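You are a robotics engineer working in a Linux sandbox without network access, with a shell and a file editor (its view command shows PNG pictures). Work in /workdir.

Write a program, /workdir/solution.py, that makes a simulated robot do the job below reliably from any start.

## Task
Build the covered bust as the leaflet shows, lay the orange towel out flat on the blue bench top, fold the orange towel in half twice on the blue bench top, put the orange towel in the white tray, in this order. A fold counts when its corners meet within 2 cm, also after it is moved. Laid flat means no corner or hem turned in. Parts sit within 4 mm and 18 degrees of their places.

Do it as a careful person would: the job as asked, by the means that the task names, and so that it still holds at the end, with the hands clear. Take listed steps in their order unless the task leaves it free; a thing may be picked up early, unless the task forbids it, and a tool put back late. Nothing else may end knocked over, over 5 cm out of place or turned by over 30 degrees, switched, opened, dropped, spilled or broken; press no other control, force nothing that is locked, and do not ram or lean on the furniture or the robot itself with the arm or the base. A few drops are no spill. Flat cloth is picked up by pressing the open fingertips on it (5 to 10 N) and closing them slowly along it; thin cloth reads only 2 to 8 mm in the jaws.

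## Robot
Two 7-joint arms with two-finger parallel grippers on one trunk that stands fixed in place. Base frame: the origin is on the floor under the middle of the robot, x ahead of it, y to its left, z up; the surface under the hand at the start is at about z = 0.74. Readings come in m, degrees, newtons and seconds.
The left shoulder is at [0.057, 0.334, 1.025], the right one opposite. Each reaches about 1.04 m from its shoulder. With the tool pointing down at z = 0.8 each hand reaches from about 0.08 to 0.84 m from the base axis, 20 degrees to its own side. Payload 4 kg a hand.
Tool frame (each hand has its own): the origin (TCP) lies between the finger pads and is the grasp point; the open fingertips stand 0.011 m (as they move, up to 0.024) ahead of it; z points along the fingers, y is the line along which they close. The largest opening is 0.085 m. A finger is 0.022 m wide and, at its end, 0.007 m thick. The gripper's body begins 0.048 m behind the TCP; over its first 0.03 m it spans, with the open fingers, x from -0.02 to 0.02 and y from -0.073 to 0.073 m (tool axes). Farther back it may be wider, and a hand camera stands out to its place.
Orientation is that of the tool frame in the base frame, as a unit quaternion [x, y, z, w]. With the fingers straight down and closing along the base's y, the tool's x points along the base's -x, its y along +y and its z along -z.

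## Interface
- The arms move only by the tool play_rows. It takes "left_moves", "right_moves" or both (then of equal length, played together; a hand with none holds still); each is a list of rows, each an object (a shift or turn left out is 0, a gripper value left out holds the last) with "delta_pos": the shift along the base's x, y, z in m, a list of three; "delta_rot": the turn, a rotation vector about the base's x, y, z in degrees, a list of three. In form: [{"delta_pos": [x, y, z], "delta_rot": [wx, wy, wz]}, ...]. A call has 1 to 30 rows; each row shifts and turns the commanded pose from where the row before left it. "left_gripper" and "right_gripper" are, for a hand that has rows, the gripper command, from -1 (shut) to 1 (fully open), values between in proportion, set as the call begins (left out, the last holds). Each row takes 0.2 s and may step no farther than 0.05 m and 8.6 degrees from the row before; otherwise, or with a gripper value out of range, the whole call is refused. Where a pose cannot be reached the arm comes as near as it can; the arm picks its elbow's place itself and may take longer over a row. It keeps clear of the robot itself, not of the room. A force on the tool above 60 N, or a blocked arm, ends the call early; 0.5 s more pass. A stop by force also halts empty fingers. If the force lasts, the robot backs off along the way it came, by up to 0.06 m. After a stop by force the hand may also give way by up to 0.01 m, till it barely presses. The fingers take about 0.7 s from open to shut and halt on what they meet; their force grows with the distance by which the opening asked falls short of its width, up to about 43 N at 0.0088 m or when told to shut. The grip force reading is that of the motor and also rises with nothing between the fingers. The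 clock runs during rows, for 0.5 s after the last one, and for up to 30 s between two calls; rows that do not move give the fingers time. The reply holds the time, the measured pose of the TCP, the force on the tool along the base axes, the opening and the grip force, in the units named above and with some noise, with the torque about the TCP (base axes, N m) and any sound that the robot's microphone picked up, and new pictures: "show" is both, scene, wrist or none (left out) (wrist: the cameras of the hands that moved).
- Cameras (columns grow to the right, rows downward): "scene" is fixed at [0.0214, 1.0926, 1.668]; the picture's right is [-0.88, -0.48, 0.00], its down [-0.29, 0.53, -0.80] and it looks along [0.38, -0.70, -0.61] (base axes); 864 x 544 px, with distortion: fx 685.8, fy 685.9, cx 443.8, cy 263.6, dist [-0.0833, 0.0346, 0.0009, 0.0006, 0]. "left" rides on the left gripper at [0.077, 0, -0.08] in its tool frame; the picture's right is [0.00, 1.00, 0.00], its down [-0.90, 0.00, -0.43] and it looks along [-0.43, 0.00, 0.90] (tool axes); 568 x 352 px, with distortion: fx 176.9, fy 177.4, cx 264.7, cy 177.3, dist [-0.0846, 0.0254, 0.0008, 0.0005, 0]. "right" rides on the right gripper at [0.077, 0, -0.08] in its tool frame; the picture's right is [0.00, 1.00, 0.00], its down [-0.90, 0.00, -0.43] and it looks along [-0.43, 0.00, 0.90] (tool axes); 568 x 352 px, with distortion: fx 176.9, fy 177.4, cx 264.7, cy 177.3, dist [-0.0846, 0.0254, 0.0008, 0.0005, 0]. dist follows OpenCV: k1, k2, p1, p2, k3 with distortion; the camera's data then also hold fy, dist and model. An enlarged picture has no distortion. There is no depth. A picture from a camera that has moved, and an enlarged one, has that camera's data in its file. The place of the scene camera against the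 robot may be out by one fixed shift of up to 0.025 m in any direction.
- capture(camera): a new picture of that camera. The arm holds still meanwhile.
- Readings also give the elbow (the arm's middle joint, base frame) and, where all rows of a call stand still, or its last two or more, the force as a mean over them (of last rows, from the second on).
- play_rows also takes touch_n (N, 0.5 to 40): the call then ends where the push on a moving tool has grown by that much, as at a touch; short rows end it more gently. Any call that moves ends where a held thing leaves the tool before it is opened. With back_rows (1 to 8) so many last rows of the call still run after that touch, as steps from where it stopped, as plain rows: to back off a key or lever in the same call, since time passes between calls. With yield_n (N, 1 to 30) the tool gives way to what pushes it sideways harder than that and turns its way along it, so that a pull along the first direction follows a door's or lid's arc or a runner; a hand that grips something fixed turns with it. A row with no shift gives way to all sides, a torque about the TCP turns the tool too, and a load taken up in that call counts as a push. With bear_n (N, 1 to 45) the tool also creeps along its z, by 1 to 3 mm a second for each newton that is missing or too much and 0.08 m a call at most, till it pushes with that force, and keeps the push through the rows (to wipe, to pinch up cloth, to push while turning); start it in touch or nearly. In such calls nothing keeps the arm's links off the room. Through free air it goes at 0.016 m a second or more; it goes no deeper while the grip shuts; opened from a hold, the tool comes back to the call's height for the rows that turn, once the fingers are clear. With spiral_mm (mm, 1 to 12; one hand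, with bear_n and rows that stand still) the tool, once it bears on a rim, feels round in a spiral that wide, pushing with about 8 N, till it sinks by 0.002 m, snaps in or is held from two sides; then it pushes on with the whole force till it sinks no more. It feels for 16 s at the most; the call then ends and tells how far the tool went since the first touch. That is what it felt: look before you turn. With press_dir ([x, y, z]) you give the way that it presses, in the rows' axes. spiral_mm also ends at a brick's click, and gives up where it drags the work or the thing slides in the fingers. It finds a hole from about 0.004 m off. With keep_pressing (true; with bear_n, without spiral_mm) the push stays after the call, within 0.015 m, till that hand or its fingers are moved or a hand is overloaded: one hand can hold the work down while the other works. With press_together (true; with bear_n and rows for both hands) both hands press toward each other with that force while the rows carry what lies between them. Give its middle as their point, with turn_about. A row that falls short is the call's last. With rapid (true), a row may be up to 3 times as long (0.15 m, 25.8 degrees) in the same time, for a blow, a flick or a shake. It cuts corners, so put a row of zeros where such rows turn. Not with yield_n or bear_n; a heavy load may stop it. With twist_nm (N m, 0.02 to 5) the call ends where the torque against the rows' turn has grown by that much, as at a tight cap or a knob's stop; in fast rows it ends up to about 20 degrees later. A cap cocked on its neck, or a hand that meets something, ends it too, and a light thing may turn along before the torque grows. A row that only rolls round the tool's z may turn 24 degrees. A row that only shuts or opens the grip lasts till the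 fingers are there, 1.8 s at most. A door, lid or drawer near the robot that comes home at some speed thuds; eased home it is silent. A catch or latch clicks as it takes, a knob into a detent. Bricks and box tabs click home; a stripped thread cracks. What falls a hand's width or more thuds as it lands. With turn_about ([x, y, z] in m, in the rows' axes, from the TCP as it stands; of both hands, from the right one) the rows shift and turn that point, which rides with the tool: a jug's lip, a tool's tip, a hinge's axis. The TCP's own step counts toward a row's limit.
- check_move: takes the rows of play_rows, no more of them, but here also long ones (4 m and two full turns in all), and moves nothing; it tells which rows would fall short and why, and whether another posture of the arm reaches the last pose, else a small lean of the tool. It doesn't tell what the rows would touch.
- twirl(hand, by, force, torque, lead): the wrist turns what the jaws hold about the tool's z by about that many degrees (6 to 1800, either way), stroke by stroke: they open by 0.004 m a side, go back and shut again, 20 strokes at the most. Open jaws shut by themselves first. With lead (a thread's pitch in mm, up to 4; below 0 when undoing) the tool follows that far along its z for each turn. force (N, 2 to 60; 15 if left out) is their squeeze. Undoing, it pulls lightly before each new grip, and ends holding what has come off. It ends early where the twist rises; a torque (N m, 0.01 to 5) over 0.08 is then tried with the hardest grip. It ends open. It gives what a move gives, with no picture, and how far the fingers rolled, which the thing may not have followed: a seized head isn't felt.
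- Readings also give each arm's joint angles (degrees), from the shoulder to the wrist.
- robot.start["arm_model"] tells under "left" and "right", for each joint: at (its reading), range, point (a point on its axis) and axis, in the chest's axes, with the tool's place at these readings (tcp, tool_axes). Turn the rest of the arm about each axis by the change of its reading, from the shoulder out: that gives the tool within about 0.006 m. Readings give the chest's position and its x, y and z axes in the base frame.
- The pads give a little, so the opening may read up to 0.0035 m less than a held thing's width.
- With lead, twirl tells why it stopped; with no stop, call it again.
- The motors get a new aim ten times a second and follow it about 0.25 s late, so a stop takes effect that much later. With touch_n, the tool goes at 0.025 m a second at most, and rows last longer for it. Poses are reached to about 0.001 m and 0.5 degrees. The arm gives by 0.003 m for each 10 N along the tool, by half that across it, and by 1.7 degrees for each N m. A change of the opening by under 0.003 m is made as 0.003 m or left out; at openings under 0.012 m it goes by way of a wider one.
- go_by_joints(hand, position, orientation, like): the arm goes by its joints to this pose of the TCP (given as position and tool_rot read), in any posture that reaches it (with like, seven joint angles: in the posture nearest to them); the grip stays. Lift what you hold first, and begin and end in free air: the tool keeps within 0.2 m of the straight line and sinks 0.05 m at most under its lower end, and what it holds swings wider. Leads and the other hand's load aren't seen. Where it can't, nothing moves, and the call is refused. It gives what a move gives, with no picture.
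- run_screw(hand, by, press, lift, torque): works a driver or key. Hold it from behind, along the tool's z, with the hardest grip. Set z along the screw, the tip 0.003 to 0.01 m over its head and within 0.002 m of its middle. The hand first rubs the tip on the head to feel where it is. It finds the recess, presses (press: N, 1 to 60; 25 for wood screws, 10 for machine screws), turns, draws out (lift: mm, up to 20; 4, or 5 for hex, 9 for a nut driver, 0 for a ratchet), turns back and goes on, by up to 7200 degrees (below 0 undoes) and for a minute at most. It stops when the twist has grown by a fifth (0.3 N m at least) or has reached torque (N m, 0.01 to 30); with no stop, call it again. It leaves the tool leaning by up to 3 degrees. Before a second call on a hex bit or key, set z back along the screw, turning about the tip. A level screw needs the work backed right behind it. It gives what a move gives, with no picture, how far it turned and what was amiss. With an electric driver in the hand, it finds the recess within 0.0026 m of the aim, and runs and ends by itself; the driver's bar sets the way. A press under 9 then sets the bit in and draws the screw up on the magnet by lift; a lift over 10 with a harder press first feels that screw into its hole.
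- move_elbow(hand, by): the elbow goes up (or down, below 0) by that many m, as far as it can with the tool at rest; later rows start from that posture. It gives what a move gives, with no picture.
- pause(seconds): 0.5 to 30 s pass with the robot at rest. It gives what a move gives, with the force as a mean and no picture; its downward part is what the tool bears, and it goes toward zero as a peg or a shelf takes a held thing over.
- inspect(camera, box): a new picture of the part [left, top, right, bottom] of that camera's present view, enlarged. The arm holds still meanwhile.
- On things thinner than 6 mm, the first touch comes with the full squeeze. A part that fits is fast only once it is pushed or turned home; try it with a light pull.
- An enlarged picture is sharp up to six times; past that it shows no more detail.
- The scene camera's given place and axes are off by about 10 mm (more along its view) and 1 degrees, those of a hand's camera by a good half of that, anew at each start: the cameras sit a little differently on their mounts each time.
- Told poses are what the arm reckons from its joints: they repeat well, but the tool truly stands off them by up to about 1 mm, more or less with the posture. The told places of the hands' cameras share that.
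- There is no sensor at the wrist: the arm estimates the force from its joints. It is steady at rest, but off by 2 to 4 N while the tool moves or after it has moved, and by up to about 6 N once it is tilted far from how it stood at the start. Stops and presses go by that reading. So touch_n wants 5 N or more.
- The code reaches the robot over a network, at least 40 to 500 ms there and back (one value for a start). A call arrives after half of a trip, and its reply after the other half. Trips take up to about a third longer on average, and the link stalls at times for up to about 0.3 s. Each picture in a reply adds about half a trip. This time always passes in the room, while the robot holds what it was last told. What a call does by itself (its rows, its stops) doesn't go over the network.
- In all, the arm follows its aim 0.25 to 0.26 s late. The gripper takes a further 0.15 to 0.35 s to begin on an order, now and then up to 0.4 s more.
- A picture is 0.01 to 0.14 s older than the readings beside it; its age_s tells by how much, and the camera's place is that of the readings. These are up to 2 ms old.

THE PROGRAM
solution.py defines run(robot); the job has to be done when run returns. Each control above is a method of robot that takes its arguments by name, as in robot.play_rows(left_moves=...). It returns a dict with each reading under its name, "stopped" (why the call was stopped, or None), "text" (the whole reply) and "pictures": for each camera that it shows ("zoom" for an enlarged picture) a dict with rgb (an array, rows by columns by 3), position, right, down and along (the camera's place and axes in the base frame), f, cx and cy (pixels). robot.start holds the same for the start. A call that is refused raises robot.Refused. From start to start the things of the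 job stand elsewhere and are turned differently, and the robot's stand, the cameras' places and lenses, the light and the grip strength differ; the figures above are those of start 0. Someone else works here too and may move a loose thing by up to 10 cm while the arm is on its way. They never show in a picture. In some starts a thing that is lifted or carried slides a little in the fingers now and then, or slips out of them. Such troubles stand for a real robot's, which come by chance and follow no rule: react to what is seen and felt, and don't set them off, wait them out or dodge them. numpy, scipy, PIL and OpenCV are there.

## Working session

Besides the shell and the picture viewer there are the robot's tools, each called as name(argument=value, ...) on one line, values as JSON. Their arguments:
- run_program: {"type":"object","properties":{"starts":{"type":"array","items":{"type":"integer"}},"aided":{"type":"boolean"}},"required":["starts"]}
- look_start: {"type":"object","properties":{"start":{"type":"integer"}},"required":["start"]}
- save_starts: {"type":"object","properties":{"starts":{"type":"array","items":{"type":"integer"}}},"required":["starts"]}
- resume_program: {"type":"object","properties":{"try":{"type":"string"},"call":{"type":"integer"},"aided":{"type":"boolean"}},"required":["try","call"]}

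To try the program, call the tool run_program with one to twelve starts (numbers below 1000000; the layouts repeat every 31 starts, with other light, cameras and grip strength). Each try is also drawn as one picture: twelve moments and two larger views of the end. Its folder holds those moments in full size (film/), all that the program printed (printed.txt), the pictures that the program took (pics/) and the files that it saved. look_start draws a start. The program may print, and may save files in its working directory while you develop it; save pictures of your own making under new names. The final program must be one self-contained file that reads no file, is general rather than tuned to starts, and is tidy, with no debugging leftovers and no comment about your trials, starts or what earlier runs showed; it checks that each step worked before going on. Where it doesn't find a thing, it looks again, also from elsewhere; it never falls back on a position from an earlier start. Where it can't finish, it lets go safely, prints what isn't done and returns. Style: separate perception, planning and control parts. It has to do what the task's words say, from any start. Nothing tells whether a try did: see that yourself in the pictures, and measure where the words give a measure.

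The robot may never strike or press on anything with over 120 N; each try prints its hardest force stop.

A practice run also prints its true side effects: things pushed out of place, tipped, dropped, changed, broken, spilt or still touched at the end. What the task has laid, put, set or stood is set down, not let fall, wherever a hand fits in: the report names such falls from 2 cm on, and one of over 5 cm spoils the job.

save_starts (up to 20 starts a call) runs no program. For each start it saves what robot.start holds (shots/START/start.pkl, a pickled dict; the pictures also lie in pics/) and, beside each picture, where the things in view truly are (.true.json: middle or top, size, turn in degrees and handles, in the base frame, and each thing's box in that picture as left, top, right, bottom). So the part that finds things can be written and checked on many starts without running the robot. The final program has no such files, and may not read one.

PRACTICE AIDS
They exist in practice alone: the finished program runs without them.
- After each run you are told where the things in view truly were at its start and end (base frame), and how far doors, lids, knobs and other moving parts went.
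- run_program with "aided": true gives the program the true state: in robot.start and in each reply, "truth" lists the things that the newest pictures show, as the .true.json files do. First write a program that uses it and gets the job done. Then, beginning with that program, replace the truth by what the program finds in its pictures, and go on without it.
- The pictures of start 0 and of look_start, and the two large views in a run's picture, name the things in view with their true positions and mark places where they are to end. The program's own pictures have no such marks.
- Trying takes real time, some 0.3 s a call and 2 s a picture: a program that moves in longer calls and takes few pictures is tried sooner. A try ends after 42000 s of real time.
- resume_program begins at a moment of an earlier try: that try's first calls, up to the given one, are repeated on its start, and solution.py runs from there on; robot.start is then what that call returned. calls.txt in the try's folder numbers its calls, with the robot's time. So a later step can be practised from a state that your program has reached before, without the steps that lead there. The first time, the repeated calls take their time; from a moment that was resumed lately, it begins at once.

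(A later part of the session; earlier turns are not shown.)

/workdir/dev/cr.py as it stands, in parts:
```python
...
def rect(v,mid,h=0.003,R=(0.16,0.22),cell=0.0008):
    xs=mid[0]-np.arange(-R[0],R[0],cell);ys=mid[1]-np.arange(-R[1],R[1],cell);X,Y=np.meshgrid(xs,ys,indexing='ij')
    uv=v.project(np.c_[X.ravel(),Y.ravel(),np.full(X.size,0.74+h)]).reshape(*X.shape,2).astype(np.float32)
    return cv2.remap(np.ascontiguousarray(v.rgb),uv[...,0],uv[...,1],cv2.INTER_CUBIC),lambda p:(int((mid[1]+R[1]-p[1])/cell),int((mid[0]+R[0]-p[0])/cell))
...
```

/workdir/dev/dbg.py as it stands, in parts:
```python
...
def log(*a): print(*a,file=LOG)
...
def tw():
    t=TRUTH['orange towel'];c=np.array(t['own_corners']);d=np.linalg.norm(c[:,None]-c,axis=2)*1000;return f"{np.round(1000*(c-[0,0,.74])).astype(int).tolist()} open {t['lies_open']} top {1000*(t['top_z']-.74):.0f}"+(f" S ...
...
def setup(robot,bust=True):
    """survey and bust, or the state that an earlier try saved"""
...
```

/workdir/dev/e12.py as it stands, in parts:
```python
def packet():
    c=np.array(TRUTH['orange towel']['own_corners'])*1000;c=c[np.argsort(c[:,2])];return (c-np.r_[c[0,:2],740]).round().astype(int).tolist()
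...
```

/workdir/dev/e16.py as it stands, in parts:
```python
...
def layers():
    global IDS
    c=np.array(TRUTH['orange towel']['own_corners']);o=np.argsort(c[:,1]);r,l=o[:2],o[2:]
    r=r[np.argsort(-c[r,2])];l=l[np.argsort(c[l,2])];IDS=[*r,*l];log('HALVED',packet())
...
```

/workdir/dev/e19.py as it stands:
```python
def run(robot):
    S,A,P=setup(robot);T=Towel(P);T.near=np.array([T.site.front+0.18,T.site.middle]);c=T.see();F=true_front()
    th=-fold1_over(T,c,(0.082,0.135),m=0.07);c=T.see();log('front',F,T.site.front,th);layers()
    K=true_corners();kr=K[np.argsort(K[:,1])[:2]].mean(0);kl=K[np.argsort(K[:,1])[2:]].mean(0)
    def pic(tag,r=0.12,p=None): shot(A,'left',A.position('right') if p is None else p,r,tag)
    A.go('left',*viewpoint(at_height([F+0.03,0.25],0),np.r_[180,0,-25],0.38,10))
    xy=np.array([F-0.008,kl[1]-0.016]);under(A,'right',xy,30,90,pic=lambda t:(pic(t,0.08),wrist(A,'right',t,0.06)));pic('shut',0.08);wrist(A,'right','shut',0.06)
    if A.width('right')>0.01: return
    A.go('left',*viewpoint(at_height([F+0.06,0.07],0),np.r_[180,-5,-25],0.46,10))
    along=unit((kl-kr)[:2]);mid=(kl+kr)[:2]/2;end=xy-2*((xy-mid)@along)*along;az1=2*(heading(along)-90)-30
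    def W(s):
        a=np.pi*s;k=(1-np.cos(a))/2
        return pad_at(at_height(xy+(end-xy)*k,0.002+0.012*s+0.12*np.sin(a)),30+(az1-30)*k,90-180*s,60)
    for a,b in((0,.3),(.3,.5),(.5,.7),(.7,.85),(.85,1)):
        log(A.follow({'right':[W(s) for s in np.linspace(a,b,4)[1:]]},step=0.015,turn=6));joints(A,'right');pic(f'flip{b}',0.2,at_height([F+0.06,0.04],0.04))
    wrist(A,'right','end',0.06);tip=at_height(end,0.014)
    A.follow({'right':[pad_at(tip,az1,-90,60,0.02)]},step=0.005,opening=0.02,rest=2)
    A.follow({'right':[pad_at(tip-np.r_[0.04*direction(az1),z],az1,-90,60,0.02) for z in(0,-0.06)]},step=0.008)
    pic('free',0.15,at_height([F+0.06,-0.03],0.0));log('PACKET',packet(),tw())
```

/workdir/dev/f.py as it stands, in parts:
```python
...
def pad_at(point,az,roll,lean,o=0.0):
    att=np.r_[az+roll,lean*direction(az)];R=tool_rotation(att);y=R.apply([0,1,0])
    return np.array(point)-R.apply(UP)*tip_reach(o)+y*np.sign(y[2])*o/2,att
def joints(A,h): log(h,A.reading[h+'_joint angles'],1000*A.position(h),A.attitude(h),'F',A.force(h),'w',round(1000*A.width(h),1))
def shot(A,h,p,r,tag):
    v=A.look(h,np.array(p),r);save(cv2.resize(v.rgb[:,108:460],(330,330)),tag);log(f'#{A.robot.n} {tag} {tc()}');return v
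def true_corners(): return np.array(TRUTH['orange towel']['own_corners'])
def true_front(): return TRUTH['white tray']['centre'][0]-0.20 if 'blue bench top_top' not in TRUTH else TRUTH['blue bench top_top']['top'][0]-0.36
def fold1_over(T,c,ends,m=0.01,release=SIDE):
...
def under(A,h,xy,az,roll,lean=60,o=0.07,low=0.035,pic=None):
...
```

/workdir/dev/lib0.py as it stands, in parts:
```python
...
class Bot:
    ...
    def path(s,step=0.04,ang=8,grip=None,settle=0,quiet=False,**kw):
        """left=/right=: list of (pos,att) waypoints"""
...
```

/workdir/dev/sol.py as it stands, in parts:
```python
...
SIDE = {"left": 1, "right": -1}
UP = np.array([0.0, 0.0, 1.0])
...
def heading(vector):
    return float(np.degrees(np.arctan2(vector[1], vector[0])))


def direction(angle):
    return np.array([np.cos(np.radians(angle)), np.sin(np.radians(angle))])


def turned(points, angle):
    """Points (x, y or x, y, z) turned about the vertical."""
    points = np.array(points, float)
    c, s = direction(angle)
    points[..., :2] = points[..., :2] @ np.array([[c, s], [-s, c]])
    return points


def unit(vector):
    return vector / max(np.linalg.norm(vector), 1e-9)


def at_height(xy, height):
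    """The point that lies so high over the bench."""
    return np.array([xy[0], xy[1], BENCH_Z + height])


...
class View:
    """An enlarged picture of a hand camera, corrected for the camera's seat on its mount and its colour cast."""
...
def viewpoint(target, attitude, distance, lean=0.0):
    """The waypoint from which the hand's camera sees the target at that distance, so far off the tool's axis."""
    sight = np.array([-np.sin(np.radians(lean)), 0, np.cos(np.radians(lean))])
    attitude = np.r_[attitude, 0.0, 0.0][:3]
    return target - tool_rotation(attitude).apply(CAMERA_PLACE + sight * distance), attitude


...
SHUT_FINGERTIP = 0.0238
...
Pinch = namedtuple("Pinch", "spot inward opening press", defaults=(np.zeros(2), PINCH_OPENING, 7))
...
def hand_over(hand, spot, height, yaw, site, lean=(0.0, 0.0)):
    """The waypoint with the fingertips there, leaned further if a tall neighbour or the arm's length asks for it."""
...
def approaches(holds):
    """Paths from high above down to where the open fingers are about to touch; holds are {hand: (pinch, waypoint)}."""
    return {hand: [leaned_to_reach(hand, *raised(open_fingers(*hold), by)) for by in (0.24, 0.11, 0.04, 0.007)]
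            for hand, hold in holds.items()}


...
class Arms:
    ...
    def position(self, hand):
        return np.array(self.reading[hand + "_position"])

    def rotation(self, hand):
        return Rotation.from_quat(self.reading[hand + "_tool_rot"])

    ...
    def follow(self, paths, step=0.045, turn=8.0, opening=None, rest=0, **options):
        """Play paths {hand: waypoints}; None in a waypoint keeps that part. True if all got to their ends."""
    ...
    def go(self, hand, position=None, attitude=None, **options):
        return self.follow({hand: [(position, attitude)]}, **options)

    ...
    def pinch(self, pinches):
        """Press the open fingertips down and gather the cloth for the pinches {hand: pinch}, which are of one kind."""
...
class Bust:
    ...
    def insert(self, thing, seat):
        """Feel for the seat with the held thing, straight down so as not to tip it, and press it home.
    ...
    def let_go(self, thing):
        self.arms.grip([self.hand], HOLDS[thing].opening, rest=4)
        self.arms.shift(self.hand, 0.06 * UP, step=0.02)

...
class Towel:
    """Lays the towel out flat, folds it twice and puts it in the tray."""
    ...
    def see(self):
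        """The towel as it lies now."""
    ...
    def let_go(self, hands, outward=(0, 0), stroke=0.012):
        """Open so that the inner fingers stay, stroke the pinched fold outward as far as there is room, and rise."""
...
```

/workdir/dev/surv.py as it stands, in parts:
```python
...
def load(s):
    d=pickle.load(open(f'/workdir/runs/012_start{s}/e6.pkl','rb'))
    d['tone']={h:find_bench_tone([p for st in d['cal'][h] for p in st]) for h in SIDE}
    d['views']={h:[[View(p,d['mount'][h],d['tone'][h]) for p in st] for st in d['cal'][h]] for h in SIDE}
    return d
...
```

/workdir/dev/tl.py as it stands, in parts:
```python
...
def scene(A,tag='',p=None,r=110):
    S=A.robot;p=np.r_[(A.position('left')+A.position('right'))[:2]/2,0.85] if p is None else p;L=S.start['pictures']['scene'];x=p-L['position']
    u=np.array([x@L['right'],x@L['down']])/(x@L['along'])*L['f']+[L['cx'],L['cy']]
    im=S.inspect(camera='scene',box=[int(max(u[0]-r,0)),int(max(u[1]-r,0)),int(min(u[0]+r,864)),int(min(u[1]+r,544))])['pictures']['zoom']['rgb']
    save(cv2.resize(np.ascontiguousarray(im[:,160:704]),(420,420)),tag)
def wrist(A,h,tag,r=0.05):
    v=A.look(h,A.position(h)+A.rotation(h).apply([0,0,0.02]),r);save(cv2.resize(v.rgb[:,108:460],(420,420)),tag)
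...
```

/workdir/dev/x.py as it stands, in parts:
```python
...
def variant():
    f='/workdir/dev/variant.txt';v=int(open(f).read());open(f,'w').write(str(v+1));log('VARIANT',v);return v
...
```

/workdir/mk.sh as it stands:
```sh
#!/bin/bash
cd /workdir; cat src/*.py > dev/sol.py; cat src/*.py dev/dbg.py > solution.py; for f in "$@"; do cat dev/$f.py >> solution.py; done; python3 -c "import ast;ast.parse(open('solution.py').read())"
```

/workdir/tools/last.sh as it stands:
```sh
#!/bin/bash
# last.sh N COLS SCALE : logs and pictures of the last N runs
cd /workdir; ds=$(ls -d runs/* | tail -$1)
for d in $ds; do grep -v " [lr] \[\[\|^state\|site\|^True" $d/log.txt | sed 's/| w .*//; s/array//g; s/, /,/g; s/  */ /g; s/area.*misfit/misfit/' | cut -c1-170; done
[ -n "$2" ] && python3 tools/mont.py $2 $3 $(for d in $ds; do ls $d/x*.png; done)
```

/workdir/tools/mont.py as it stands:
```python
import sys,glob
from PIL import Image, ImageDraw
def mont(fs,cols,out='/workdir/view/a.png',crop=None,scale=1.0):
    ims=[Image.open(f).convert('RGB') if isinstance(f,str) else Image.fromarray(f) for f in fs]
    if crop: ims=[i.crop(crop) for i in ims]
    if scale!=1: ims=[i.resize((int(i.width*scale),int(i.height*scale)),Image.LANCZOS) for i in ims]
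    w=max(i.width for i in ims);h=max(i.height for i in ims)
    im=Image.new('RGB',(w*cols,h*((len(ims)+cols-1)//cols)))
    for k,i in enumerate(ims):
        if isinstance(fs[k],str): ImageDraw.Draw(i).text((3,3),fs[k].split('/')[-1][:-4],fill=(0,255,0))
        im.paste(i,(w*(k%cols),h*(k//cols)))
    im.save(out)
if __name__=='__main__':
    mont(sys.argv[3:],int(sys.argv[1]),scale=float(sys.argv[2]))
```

View /workdir/view/a.png

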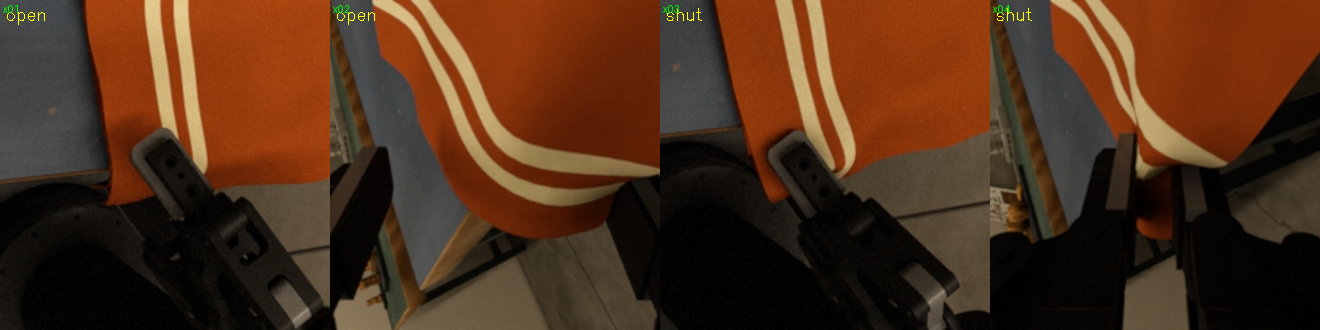

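```bash
cd /workdir; ls dev
```

```text
b1.py
b2.py
b3.py
c1.py
c2.py
c3.py
cal.py
cr.py
cv.py
cz.py
d1.py
dbg.py
e1.py
e10.py
e11.py
e12.py
e13.py
e14.py
e15.py
e16.py
e17.py
e18.py
e19.py
e2.py
e3.py
e4.py
e5.py
e6.py
e7.py
e8.py
e9.py
f.py
fm.py
fv.py
lib0.py
model.py
model2.py
runv.py
sk2.py
sol.py
sol_old.py
src_v1
src_v2
state.pkl
stats.py
surv.py
t1.py
t10.py
t11.py
t12.py
t13.py
t2.py
t3.py
t4.py
t5.py
t6.py
t7.py
t8.py
t9.py
tl.py
variant.txt
x.py
```

```bash
cd /workdir && python3 - <<'E'
s=open('dev/e19.py').read()
s=s.replace("(0.082,0.135),m=0.07","(0.098,0.15),m=0.07").replace("xy=np.array([F-0.008,kl[1]-0.016]);under(A,'right',xy,30,90,","AZ=45;L=65;xy=np.array([F-0.011,kl[1]-0.018]);under(A,'right',xy,AZ,90,L,")
s=s.replace("-90)-30","-90)-AZ").replace("30+(az1-30)*k,90-180*s,60)","AZ+(az1-AZ)*k,90-180*s,L)").replace("-90,60,0.02","-90,L,0.02").replace(">0.01: return",">0.02: return")
open('dev/e19.py','w').write(s)
E
./mk.sh x f e16 e19
```

```text
(no output)
```

resume_program(try="087_start1", call=202, aided=true)

```text
start 1: the program ran to its end; ended at 417 s after 50 calls; force stops 0; side effects: none; picture: runs/090_start1/film.png
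truly, at the start (base frame, m): walnut plinth middle [0.424, 0.153, 0.761], turned -116.0 degrees; grey bust neck middle [0.521, 0.388, 0.772], turned -122.0 degrees; grey bust head middle [0.532, 0.096, 0.773], turned 123.0 degrees; clear dust cover middle [0.708, 0.323, 0.825], turned -138.0 degrees; orange towel middle [0.571, -0.214, 0.759], its own corners [[0.532, -0.182, 0.741], [0.63, -0.111, 0.754], [0.62, -0.21, 0.769], [0.516, -0.348, 0.741]], 30% lying open; blue bench top top [0.72, -0.15, 0.74], turned -90.0 degrees; white tray top [0.56, -0.52, 0.744], turned -90.0 degrees; bust stand middle [0.665, 0.14, 0.757], turned -90.0 degrees; white tray middle [0.56, -0.52, 0.755], turned -90.0 degrees; leaflet middle [0.876, -0.218, 0.873], turned -78.0 degrees
truly, at the end (base frame, m): walnut plinth middle [0.666, 0.118, 0.781], turned -91.0 degrees; grey bust neck middle [0.666, 0.122, 0.814], turned -90.0 degrees; grey bust head middle [0.665, 0.148, 0.863], turned -90.0 degrees; clear dust cover middle [0.665, 0.138, 0.839], turned -137.0 degrees; orange towel middle [0.43, -0.036, 0.749], its own corners [[0.392, -0.137, 0.748], [0.383, -0.125, 0.755], [0.403, -0.134, 0.742], [0.404, -0.131, 0.741]], 26% lying open; blue bench top top [0.72, -0.15, 0.74], turned -90.0 degrees; white tray top [0.56, -0.523, 0.744], turned -90.0 degrees; bust stand middle [0.665, 0.14, 0.757], turned -90.0 degrees
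```

```bash
cd /workdir && tools/last.sh 1 4 1.0
```

```text
#6 t333 VIEW1 [[691,-22,1],[416,-18,1],[412,-391,1],[683,-395,7]] open 1.0 top 9 misfit 4 sides [270.7 373.1 271.9 372.9]
#14 t352 pinched [('left',([89.2, 0. , 0. ]),2.4),('right',([-90.8, 0. , 0. ]),2.4)] 
#22 t372 VIEW2 [[339,239,-4],[338,234,-3],[400,-135,2],[401,-133,1]] open 0.52 top 12 PAIRS 5 misfit 5 sides [138.2 374.9 137.8 373.9]
front 0.36 0.36 8.82426466445271
HALVED [[30,32,-30,-32],[-186,-184,188,183],[2,1,-4,-3]]
right [63.1,62.4,-26.8,122.3,142.7,80.2,109.3] [301. 219.2 807.5] [135.3 45.9 46.4] F [-0.5 0.4 1.1] w 70.0
right [59.3,70.7,-21.6,117.1,151.8,79.4,106.5] [346.4 218. 743.9] [134.8 46. 45.8] F [-0.6 -0.2 0.9] w 70.0
#27 open [[339,239,-4],[338,234,-3],[400,-135,2],[401,-133,1]] open 0.52 top 12
#28 open [[339,239,-4],[338,234,-3],[400,-135,2],[401,-133,1]] open 0.52 top 12 w 85.3 70.0
right [60.3,69.9,-21.9,121.1,151.2,82.5,104.9] [331.5 202.7 751.9] [135.4 45.5 46.2] F [-0.8 0.2 0.1] w 2.4
#34 shut [[336,236,-3],[336,233,1],[401,-134,2],[402,-131,1]] open 0.51 top 13
#35 shut [[336,236,-3],[336,233,1],[401,-134,2],[402,-131,1]] open 0.51 top 13 w 85.3 2.4
right [50.4,63.2,-46.8,127.3,129.1,96.5,62.8] [342.2 138.7 852.5] [66.5 56.2 32.4] F [ 0.8 1. -0.3] w 2.4
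#38 flip0.3 [[366,168,113],[363,162,114],[403,-135,2],[404,-133,1]] open 0.42 top 114
right [56.1,56.9,-44.0,127.1,105.0,98.6,13.9] [355.4 49.4 878.6] [ 9.3 64.5 10.6] F [ 1.3 1.3 -0.3] w 2.4
#40 flip0.5 [[393,57,143],[385,54,142],[404,-136,2],[404,-133,1]] open 0.31 top 143
right [55.6,59.1,-40.2,124.9,90.3,98.8,-32.9] [371.7 -41.4 856.8] [-47.2 64. -12.6] F [ 2.7 2.6 -1.3] w 2.4
#42 flip0.7 [[407,-59,118],[398,-55,117],[404,-136,2],[404,-134,1]] open 0.25 top 118
right [53.4,64.8,-36.9,122.2,86.8,97.9,-66.4] [381.7 -86.9 816.8] [-84.9 60.3 -24.4] F [ 2.2 2.1 -0.2] w 2.4
#44 flip0.85 [[408,-117,72],[401,-109,72],[404,-136,2],[404,-134,1]] open 0.25 top 72
right [53.4,72.0,-33.2,119.1,88.4,96.2,-98.6] [ 384.9 -104.4 764.6] [-116.2 58.3 -28.5] F [4.1 0.3 2. ] w 2.4
#46 flip1 [[406,-136,13],[400,-127,13],[400,-128,2],[401,-126,1]] open 0.24 top 46
#47 end [[406,-136,13],[400,-127,13],[400,-128,2],[401,-126,1]] open 0.24 top 46 w 85.3 2.4
#50 free [[392,-137,8],[383,-125,15],[403,-134,2],[404,-131,1]] open 0.26 top 45
PACKET [[8,8,-4,-12],[-2,1,-5,7],[2,1,8,15]] [[392,-137,8],[383,-125,15],[403,-134,2],[404,-131,1]] open 0.26 top 45 SPREAD 26
```

View /workdir/view/a.png

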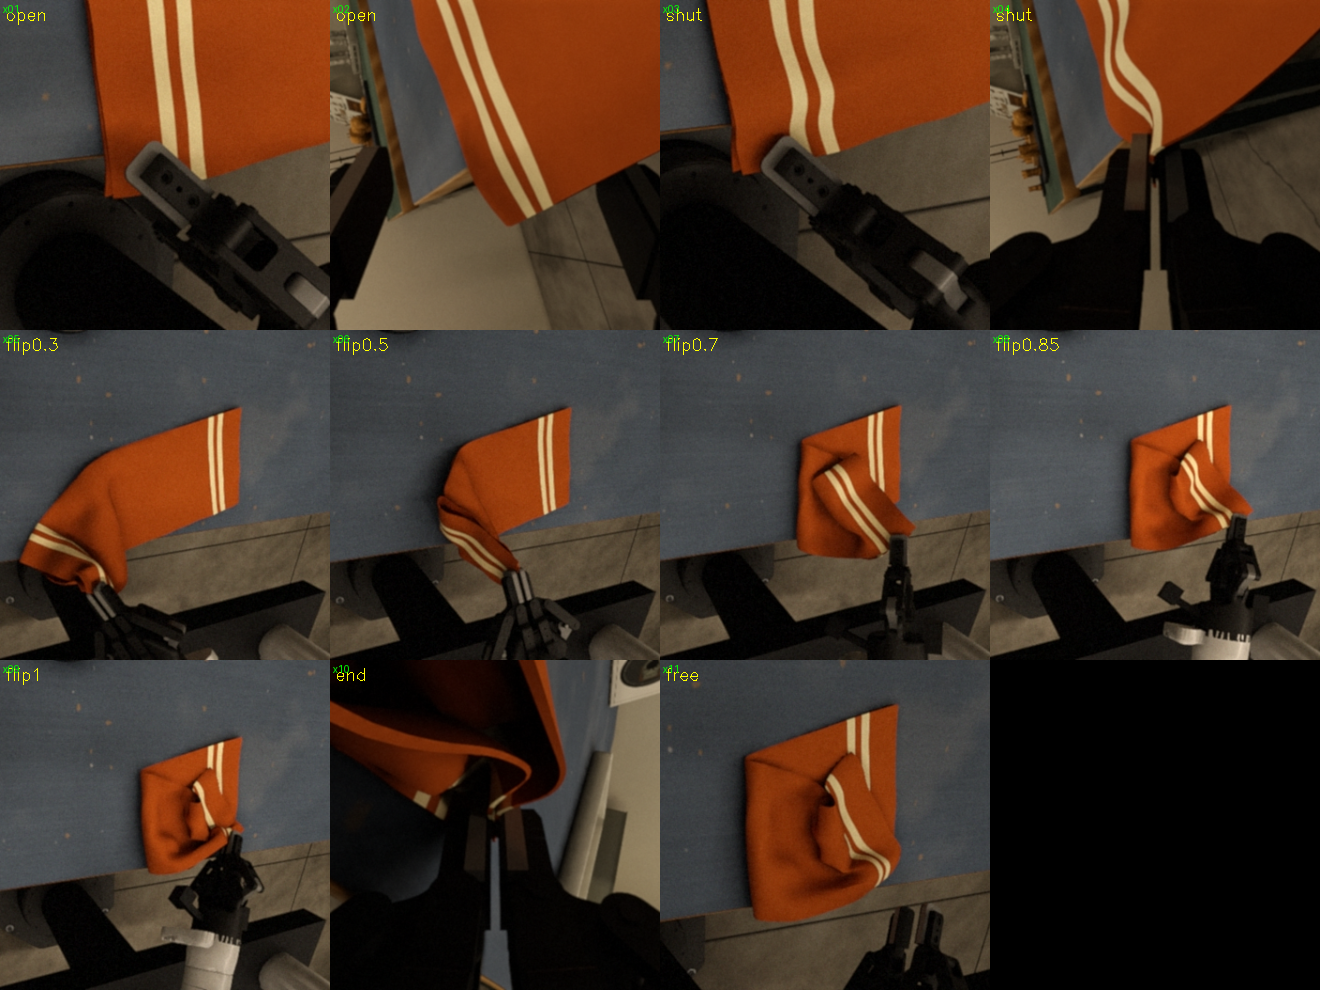

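```bash
cd /workdir
cat > dev/e20.py <<'E'
def run(robot):
    S,A,P=setup(robot);v=variant();T=Towel(P);T.near=np.array([T.site.front+0.18,T.site.middle]);c=T.see();F=true_front()
    th=-fold1_over(T,c,(0.098,0.15),m=0.04,release=['right'] if v%2==0 else SIDE)
    if v%2: T.see()
    scene(A,'halved',r=90,p=at_height([F+0.06,0.04],0));layers()
    K=true_corners();kr=K[np.argsort(K[:,1])[:2]].mean(0);kl=K[np.argsort(K[:,1])[2:]].mean(0)
    along=unit((kl-kr)[:2]);mid=(kl+kr)[:2]/2;mirror=lambda p:p-2*((p-mid)@along)*along;ahead=turned(along,-90)
    AZ=45;L=65;xy=np.array([F-0.011,kl[1]-0.018]);az1=2*heading(ahead)-AZ
    under(A,'right',xy,AZ,90,L);wrist(A,'right','shut',0.06)
    if v%2:
        spot=kl[:2]+0.124*ahead-0.03*along;p=Pinch(spot,-along,0.034);y0=heading(ahead)+180;w=hand_over('left',spot,0,y0,T.site)
        A.follow({'left':approaches({'left':(p,w)})['left'][:2]},opening=p.opening);A.follow({'left':approaches({'left':(p,w)})['left'][2:]},step=0.014);A.pinch({'left':p});dy=0;q1=mirror(spot)+0.005*along
    else: spot=(A.position('left')+A.rotation('left').apply(UP)*SHUT_FINGERTIP)[:2];y0=A.yaw['left'];dy=170;q1=mirror(spot)
    wrist(A,'left','hold',0.08)
    def W(s):
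        a=np.pi*s;k=(1-np.cos(a))/2;z=0.13*np.sin(a)
        return {'right':pad_at(at_height(xy+(mirror(xy)-xy)*k,0.002+0.012*s+z),AZ+(az1-AZ)*k,90-180*s,L),'left':hand_over('left',spot+(q1-spot)*k-0.005*np.sin(a)*ahead,0.008+0.004*s+z,y0+dy*s,T.site)}
    for a,b in((0,.3),(.3,.5),(.5,.75),(.75,1)):
        log(A.follow({h:[W(s)[h] for s in np.linspace(a,b,4)[1:]] for h in SIDE},step=0.015,turn=6));joints(A,'left');scene(A,f'flip{b}',r=70,p=at_height([F+0.06,0.04-0.1*b],0.04))
    wrist(A,'left','end',0.1);T.let_go(['left'],ahead if dy else -along,0.012 if dy else 0.03)
    A.go('left',*viewpoint(at_height([F+0.1,-0.08],0),np.r_[180,5,-10],0.36,10));shot(A,'left',at_height([F+0.08,-0.05],0),0.13,'held');log('PACKET',packet(),tw())
    tip=at_height(mirror(xy),0.014)
    A.follow({'right':[pad_at(tip,az1,-90,L,0.02)]},step=0.005,opening=0.02,rest=2)
    A.follow({'right':[pad_at(tip-np.r_[0.04*direction(az1),z],az1,-90,L,0.02) for z in(0,-0.06)]},step=0.008)
    shot(A,'left',at_height([F+0.08,-0.05],0),0.13,'free');log('PACKET',packet(),tw())
E
echo 0 > dev/variant.txt; ./mk.sh x f e16 e20
```

```text
(no output)
```

resume_program(try="087_start1", call=202, aided=true)

```text
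start 1: the program ran to its end; ended at 415 s after 47 calls; force stops 0; side effects: none; picture: runs/091_start1/film.png
truly, at the start (base frame, m): walnut plinth middle [0.424, 0.153, 0.761], turned -116.0 degrees; grey bust neck middle [0.521, 0.388, 0.772], turned -122.0 degrees; grey bust head middle [0.532, 0.096, 0.773], turned 123.0 degrees; clear dust cover middle [0.708, 0.323, 0.825], turned -138.0 degrees; orange towel middle [0.571, -0.214, 0.759], its own corners [[0.532, -0.182, 0.741], [0.63, -0.111, 0.754], [0.62, -0.21, 0.769], [0.516, -0.348, 0.741]], 30% lying open; blue bench top top [0.72, -0.15, 0.74], turned -90.0 degrees; white tray top [0.56, -0.52, 0.744], turned -90.0 degrees; bust stand middle [0.665, 0.14, 0.757], turned -90.0 degrees; white tray middle [0.56, -0.52, 0.755], turned -90.0 degrees; leaflet middle [0.876, -0.218, 0.873], turned -78.0 degrees
truly, at the end (base frame, m): walnut plinth middle [0.666, 0.118, 0.781], turned -91.0 degrees; grey bust neck middle [0.666, 0.122, 0.814], turned -90.0 degrees; grey bust head middle [0.665, 0.148, 0.863], turned -90.0 degrees; clear dust cover middle [0.665, 0.138, 0.839], turned -137.0 degrees; orange towel middle [0.445, -0.085, 0.746], its own corners [[0.395, -0.174, 0.744], [0.393, -0.16, 0.745], [0.395, -0.164, 0.743], [0.396, -0.162, 0.741]], 24% lying open; blue bench top top [0.72, -0.15, 0.74], turned -90.0 degrees; white tray top [0.56, -0.523, 0.744], turned -90.0 degrees; bust stand middle [0.665, 0.14, 0.757], turned -90.0 degrees
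```

resume_program(try="087_start1", call=202, aided=true)

```text
start 1: the program ran to its end; ended at 430 s after 56 calls; force stops 0; side effects: none; picture: runs/092_start1/film.png
truly, at the start (base frame, m): walnut plinth middle [0.424, 0.153, 0.761], turned -116.0 degrees; grey bust neck middle [0.521, 0.388, 0.772], turned -122.0 degrees; grey bust head middle [0.532, 0.096, 0.773], turned 123.0 degrees; clear dust cover middle [0.708, 0.323, 0.825], turned -138.0 degrees; orange towel middle [0.571, -0.214, 0.759], its own corners [[0.532, -0.182, 0.741], [0.63, -0.111, 0.754], [0.62, -0.21, 0.769], [0.516, -0.348, 0.741]], 30% lying open; blue bench top top [0.72, -0.15, 0.74], turned -90.0 degrees; white tray top [0.56, -0.52, 0.744], turned -90.0 degrees; bust stand middle [0.665, 0.14, 0.757], turned -90.0 degrees; white tray middle [0.56, -0.52, 0.755], turned -90.0 degrees; leaflet middle [0.876, -0.218, 0.873], turned -78.0 degrees
truly, at the end (base frame, m): walnut plinth middle [0.666, 0.118, 0.781], turned -91.0 degrees; grey bust neck middle [0.666, 0.122, 0.814], turned -90.0 degrees; grey bust head middle [0.665, 0.148, 0.863], turned -90.0 degrees; clear dust cover middle [0.665, 0.138, 0.839], turned -137.0 degrees; orange towel middle [0.442, -0.073, 0.745], its own corners [[0.394, -0.171, 0.744], [0.392, -0.164, 0.742], [0.402, -0.163, 0.742], [0.403, -0.16, 0.741]], 27% lying open; blue bench top top [0.72, -0.15, 0.74], turned -90.0 degrees; white tray top [0.56, -0.523, 0.744], turned -90.0 degrees; bust stand middle [0.665, 0.14, 0.757], turned -90.0 degrees
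```

```bash
cd /workdir && tools/last.sh 2 5 0.9 | grep -v "^#.* \(flip\|shut\|hold\|end\|held\|free\|halved\)"
```

```text
VARIANT 0
#6 t333 VIEW1 [[691,-22,1],[416,-18,1],[412,-391,1],[683,-395,7]] open 1.0 top 9 misfit 4 sides [270.7 373.1 271.9 372.9]
#14 t352 pinched [('left',([89.2, 0. , 0. ]),2.4),('right',([-90.8, 0. , 0. ]),2.4)] 
HALVED [[30,31,-30,-30],[-186,-184,188,184],[2,1,-4,-2]]
right [72.4,59.5,-13.7,127.6,142.9,77.2,96.3] [298.3 190.3 805.6] [135.2 46. 46.2] F [-0.2 -0.9 0.4] w 70.4
right [67.9,68.2,-8.4,122.3,152.4,77.4,92.5] [345.8 189.4 743.6] [135.1 45.7 45.7] F [-1.3 0.3 1.1] w 70.4
right [68.5,68.3,-9.7,126.0,151.3,82.0,91.1] [332.7 174.4 752.5] [134.6 46.4 46.2] F [1.2 0.2 2.8] w 2.4
left [26.6,29.4,2.2,101.1,-2.3,49.9,7.7] [460.2 137.4 877.6] [149.1 -0.6 -0.4] F [-7.7 0.1 0.5] w 2.4
left [42.0,34.8,11.6,85.3,-6.8,60.7,-33.4] [481.7 39.1 905.4] [184.4 0.3 0.6] F [-4.1 1.2 -0.3] w 2.4
left [40.5,48.6,-4.6,65.8,4.0,66.0,-91.1] [500.9 -77.1 865.3] [225.9 0. 0.3] F [-2.1 0.9 -0.8] w 2.4
left [33.8,63.4,-28.9,57.1,28.2,65.5,-139.7] [ 512.3 -126.1 779.2] [259.6 -0.1 -0.1] F [-1.9 2.4 5.1] w 2.4
 SHORT left hand out of reach,approached as far as the arm can: row 11 (row 11: the arm would meet the other arm; short by 0.017 m and 6.0 degrees)
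PACKET [[0,1,-1,1],[-1,0,-4,5],[3,1,12,12]] [[395,-167,12],[397,-158,12],[396,-164,3],[397,-163,1]] open 0.23 top 42 SPREAD 12
PACKET [[0,1,0,-2],[1,3,-9,5],[3,1,4,5]] [[395,-174,4],[393,-160,5],[395,-164,3],[396,-162,1]] open 0.24 top 43 SPREAD 14
VARIANT 1
#6 t333 VIEW1 [[691,-22,1],[416,-18,1],[412,-391,1],[683,-395,7]] open 1.0 top 9 misfit 4 sides [270.7 373.1 271.9 372.9]
#14 t352 pinched [('left',([89.2, 0. , 0. ]),2.4),('right',([-90.8, 0. , 0. ]),2.4)] 
#22 t372 VIEW2 [[338,207,-4],[337,203,-4],[400,-166,2],[401,-164,1]] open 0.52 top 12 PAIRS 4 misfit 6 sides [138.5 374.7 137.2 374.3]
HALVED [[31,32,-32,-31],[-186,-184,183,187],[2,1,-4,-4]]
right [65.8,61.2,-22.6,128.0,142.6,82.2,102.5] [298.2 185.7 807. ] [134.7 46.2 45.7] F [-1.1 0.1 0.2] w 70.0
right [68.0,68.4,-8.1,122.5,152.8,77.9,92.1] [346.3 188.6 744.2] [135.1 45.8 46. ] F [-0.9 -0.3 1.4] w 70.0
right [69.1,67.8,-8.8,126.5,151.5,81.2,90.5] [332. 172.1 752.7] [135.1 45.9 46.1] F [-0.2 0.6 0.2] w 2.4
left [25.0,31.0,-0.8,98.9,0.5,50.4,-35.8] [470.8 131.8 874.3] [189.8 -0.4 0.1] F [-0.9 1.1 0.1] w 4.4
left [33.5,34.8,-0.9,85.0,0.6,60.0,-44.2] [484.5 41.4 904.2] [189.8 0.1 0. ] F [-3.1 0.5 -0.3] w 4.4
left [41.5,47.7,-0.4,67.2,0.4,65.2,-51.5] [504.1 -67.2 866.5] [189.5 -0. 0.1] F [-5.2 -0.2 -1. ] w 4.4
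left [34.9,61.2,-21.7,59.7,21.3,62.6,-65.4] [ 516. -111. 777.1] [189.6 -0.1 -0. ] F [-6.1 -1.4 1.8] w 4.4
 SHORT left hand out of reach,approached as far as the arm can: row 5 (row 5: the arm would meet the other arm; short by 0.013 m and 1.0 degrees)
PACKET [[0,1,-4,3],[0,2,4,-4],[3,1,12,9]] [[405,-166,9],[398,-158,12],[402,-162,3],[403,-160,1]] open 0.25 top 34 SPREAD 12
PACKET [[4,5,-6,-4],[2,4,0,-6],[2,1,2,4]] [[394,-171,4],[392,-164,2],[402,-163,2],[403,-160,1]] open 0.27 top 27 SPREAD 15
```

View /workdir/view/a.png

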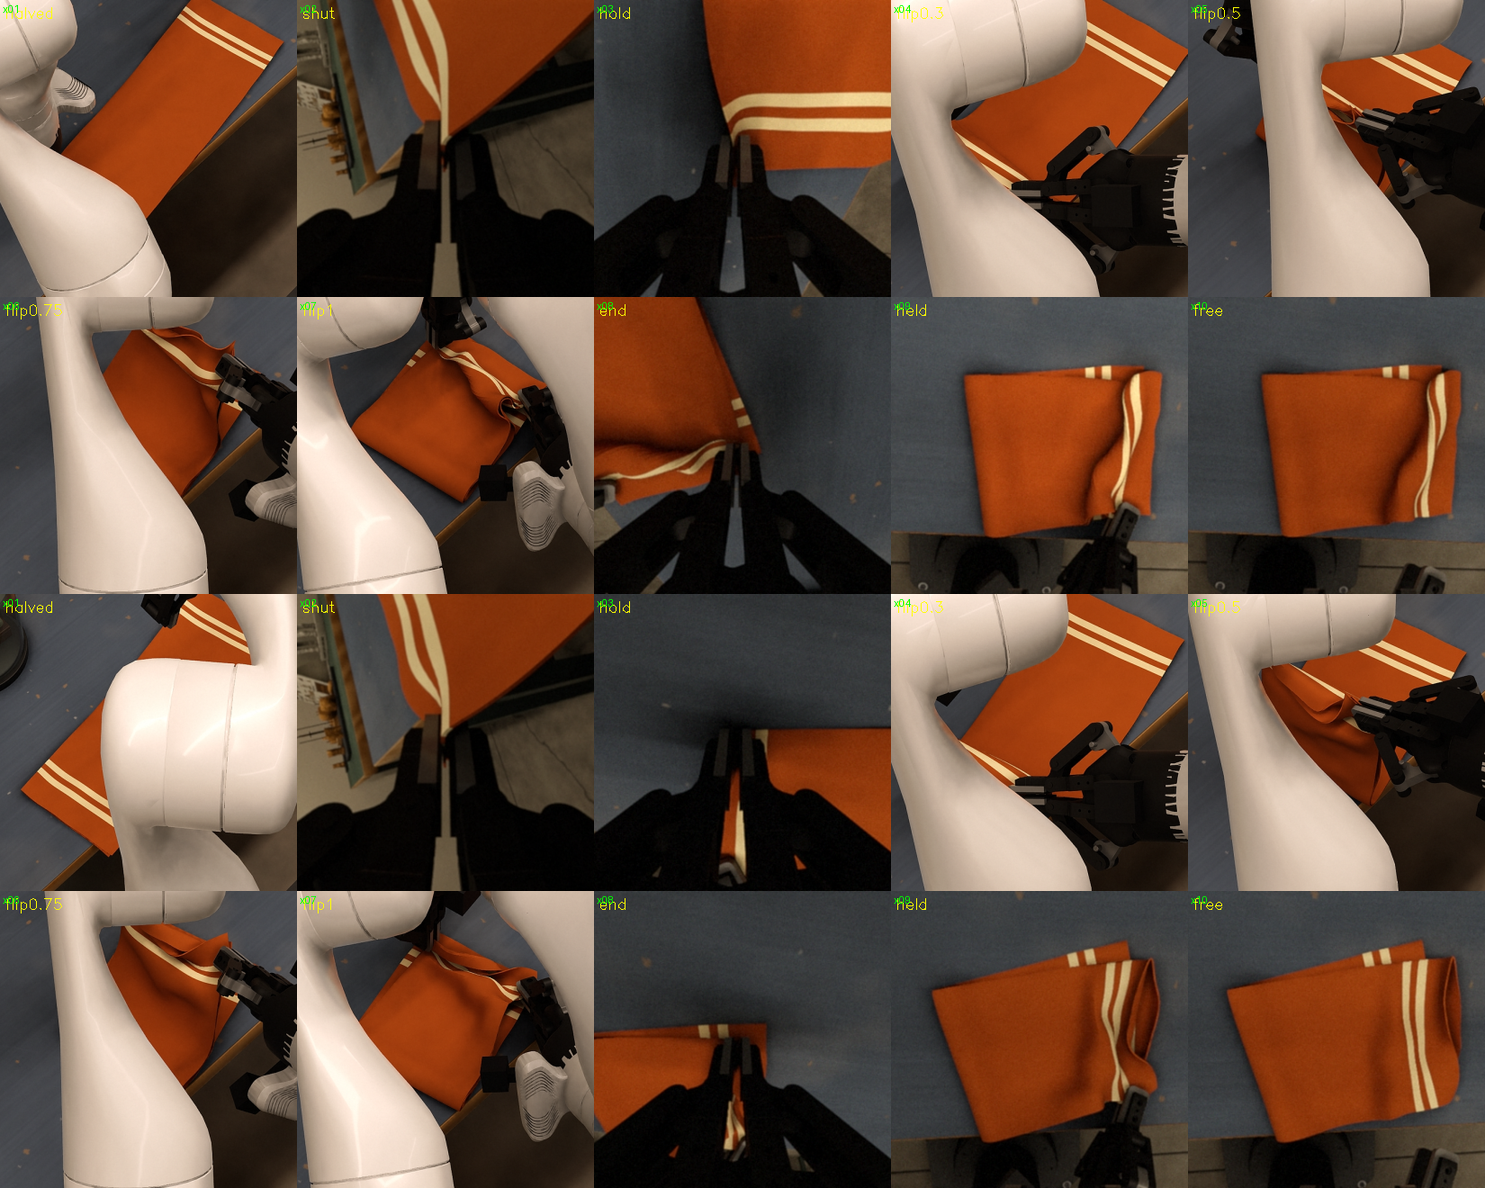

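```bash
cd /workdir && cat > /tmp/rv.py <<'E'
import sys,json,pickle,glob,numpy as np,cv2
sys.path.insert(0,'dev');from cr import *
st=pickle.load(open('runs/087_start1/state.pkl','rb'))
ims=[]
for r in sys.argv[1:]:
    fs=sorted(glob.glob(f'runs/{r}/pics/*_zoom.json'))
    for f in fs[-2:]:
        d=json.load(open(f));d['rgb']=cv2.imread(f[:-5]+'.png')[...,::-1];v=View(d,st['mount']['left']);im,px=rect(v,[0.44,-0.08],0.004,(0.11,0.13),0.0005);ims.append(im)
mont(ims,2,scale=1.0)
E
python3 /tmp/rv.py 091_start1 092_start1; cat tools/mont.py | head -30; grep "flip\|#.*end" runs/091_start1/log.txt | cut -c1-150
```

```text
import sys,glob
from PIL import Image, ImageDraw
def mont(fs,cols,out='/workdir/view/a.png',crop=None,scale=1.0):
    ims=[Image.open(f).convert('RGB') if isinstance(f,str) else Image.fromarray(f) for f in fs]
    if crop: ims=[i.crop(crop) for i in ims]
    if scale!=1: ims=[i.resize((int(i.width*scale),int(i.height*scale)),Image.LANCZOS) for i in ims]
    w=max(i.width for i in ims);h=max(i.height for i in ims)
    im=Image.new('RGB',(w*cols,h*((len(ims)+cols-1)//cols)))
    for k,i in enumerate(ims):
        if isinstance(fs[k],str): ImageDraw.Draw(i).text((3,3),fs[k].split('/')[-1][:-4],fill=(0,255,0))
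        im.paste(i,(w*(k%cols),h*(k//cols)))
    im.save(out)
if __name__=='__main__':
    mont(sys.argv[3:],int(sys.argv[1]),scale=float(sys.argv[2]))
#33 flip0.3 [[367, 138, 126], [365, 134, 125], [396, -163, 2], [397, -162, 1]] open 0.41 top 127 w 2.4 2.4
#35 flip0.5 [[387, 26, 154], [382, 24, 152], [397, -165, 2], [398, -163, 1]] open 0.29 top 154 w 2.4 2.4
#37 flip0.75 [[401, -114, 116], [397, -108, 112], [397, -165, 2], [398, -163, 1]] open 0.24 top 117 w 2.4 2.4
#39 flip1 [[396, -167, 12], [397, -158, 12], [398, -165, 2], [399, -164, 1]] open 0.23 top 42 w 2.4 2.4
#40 end [[396, -168, 12], [397, -158, 12], [398, -165, 2], [399, -164, 1]] open 0.23 top 42 w 2.4 2.4
```

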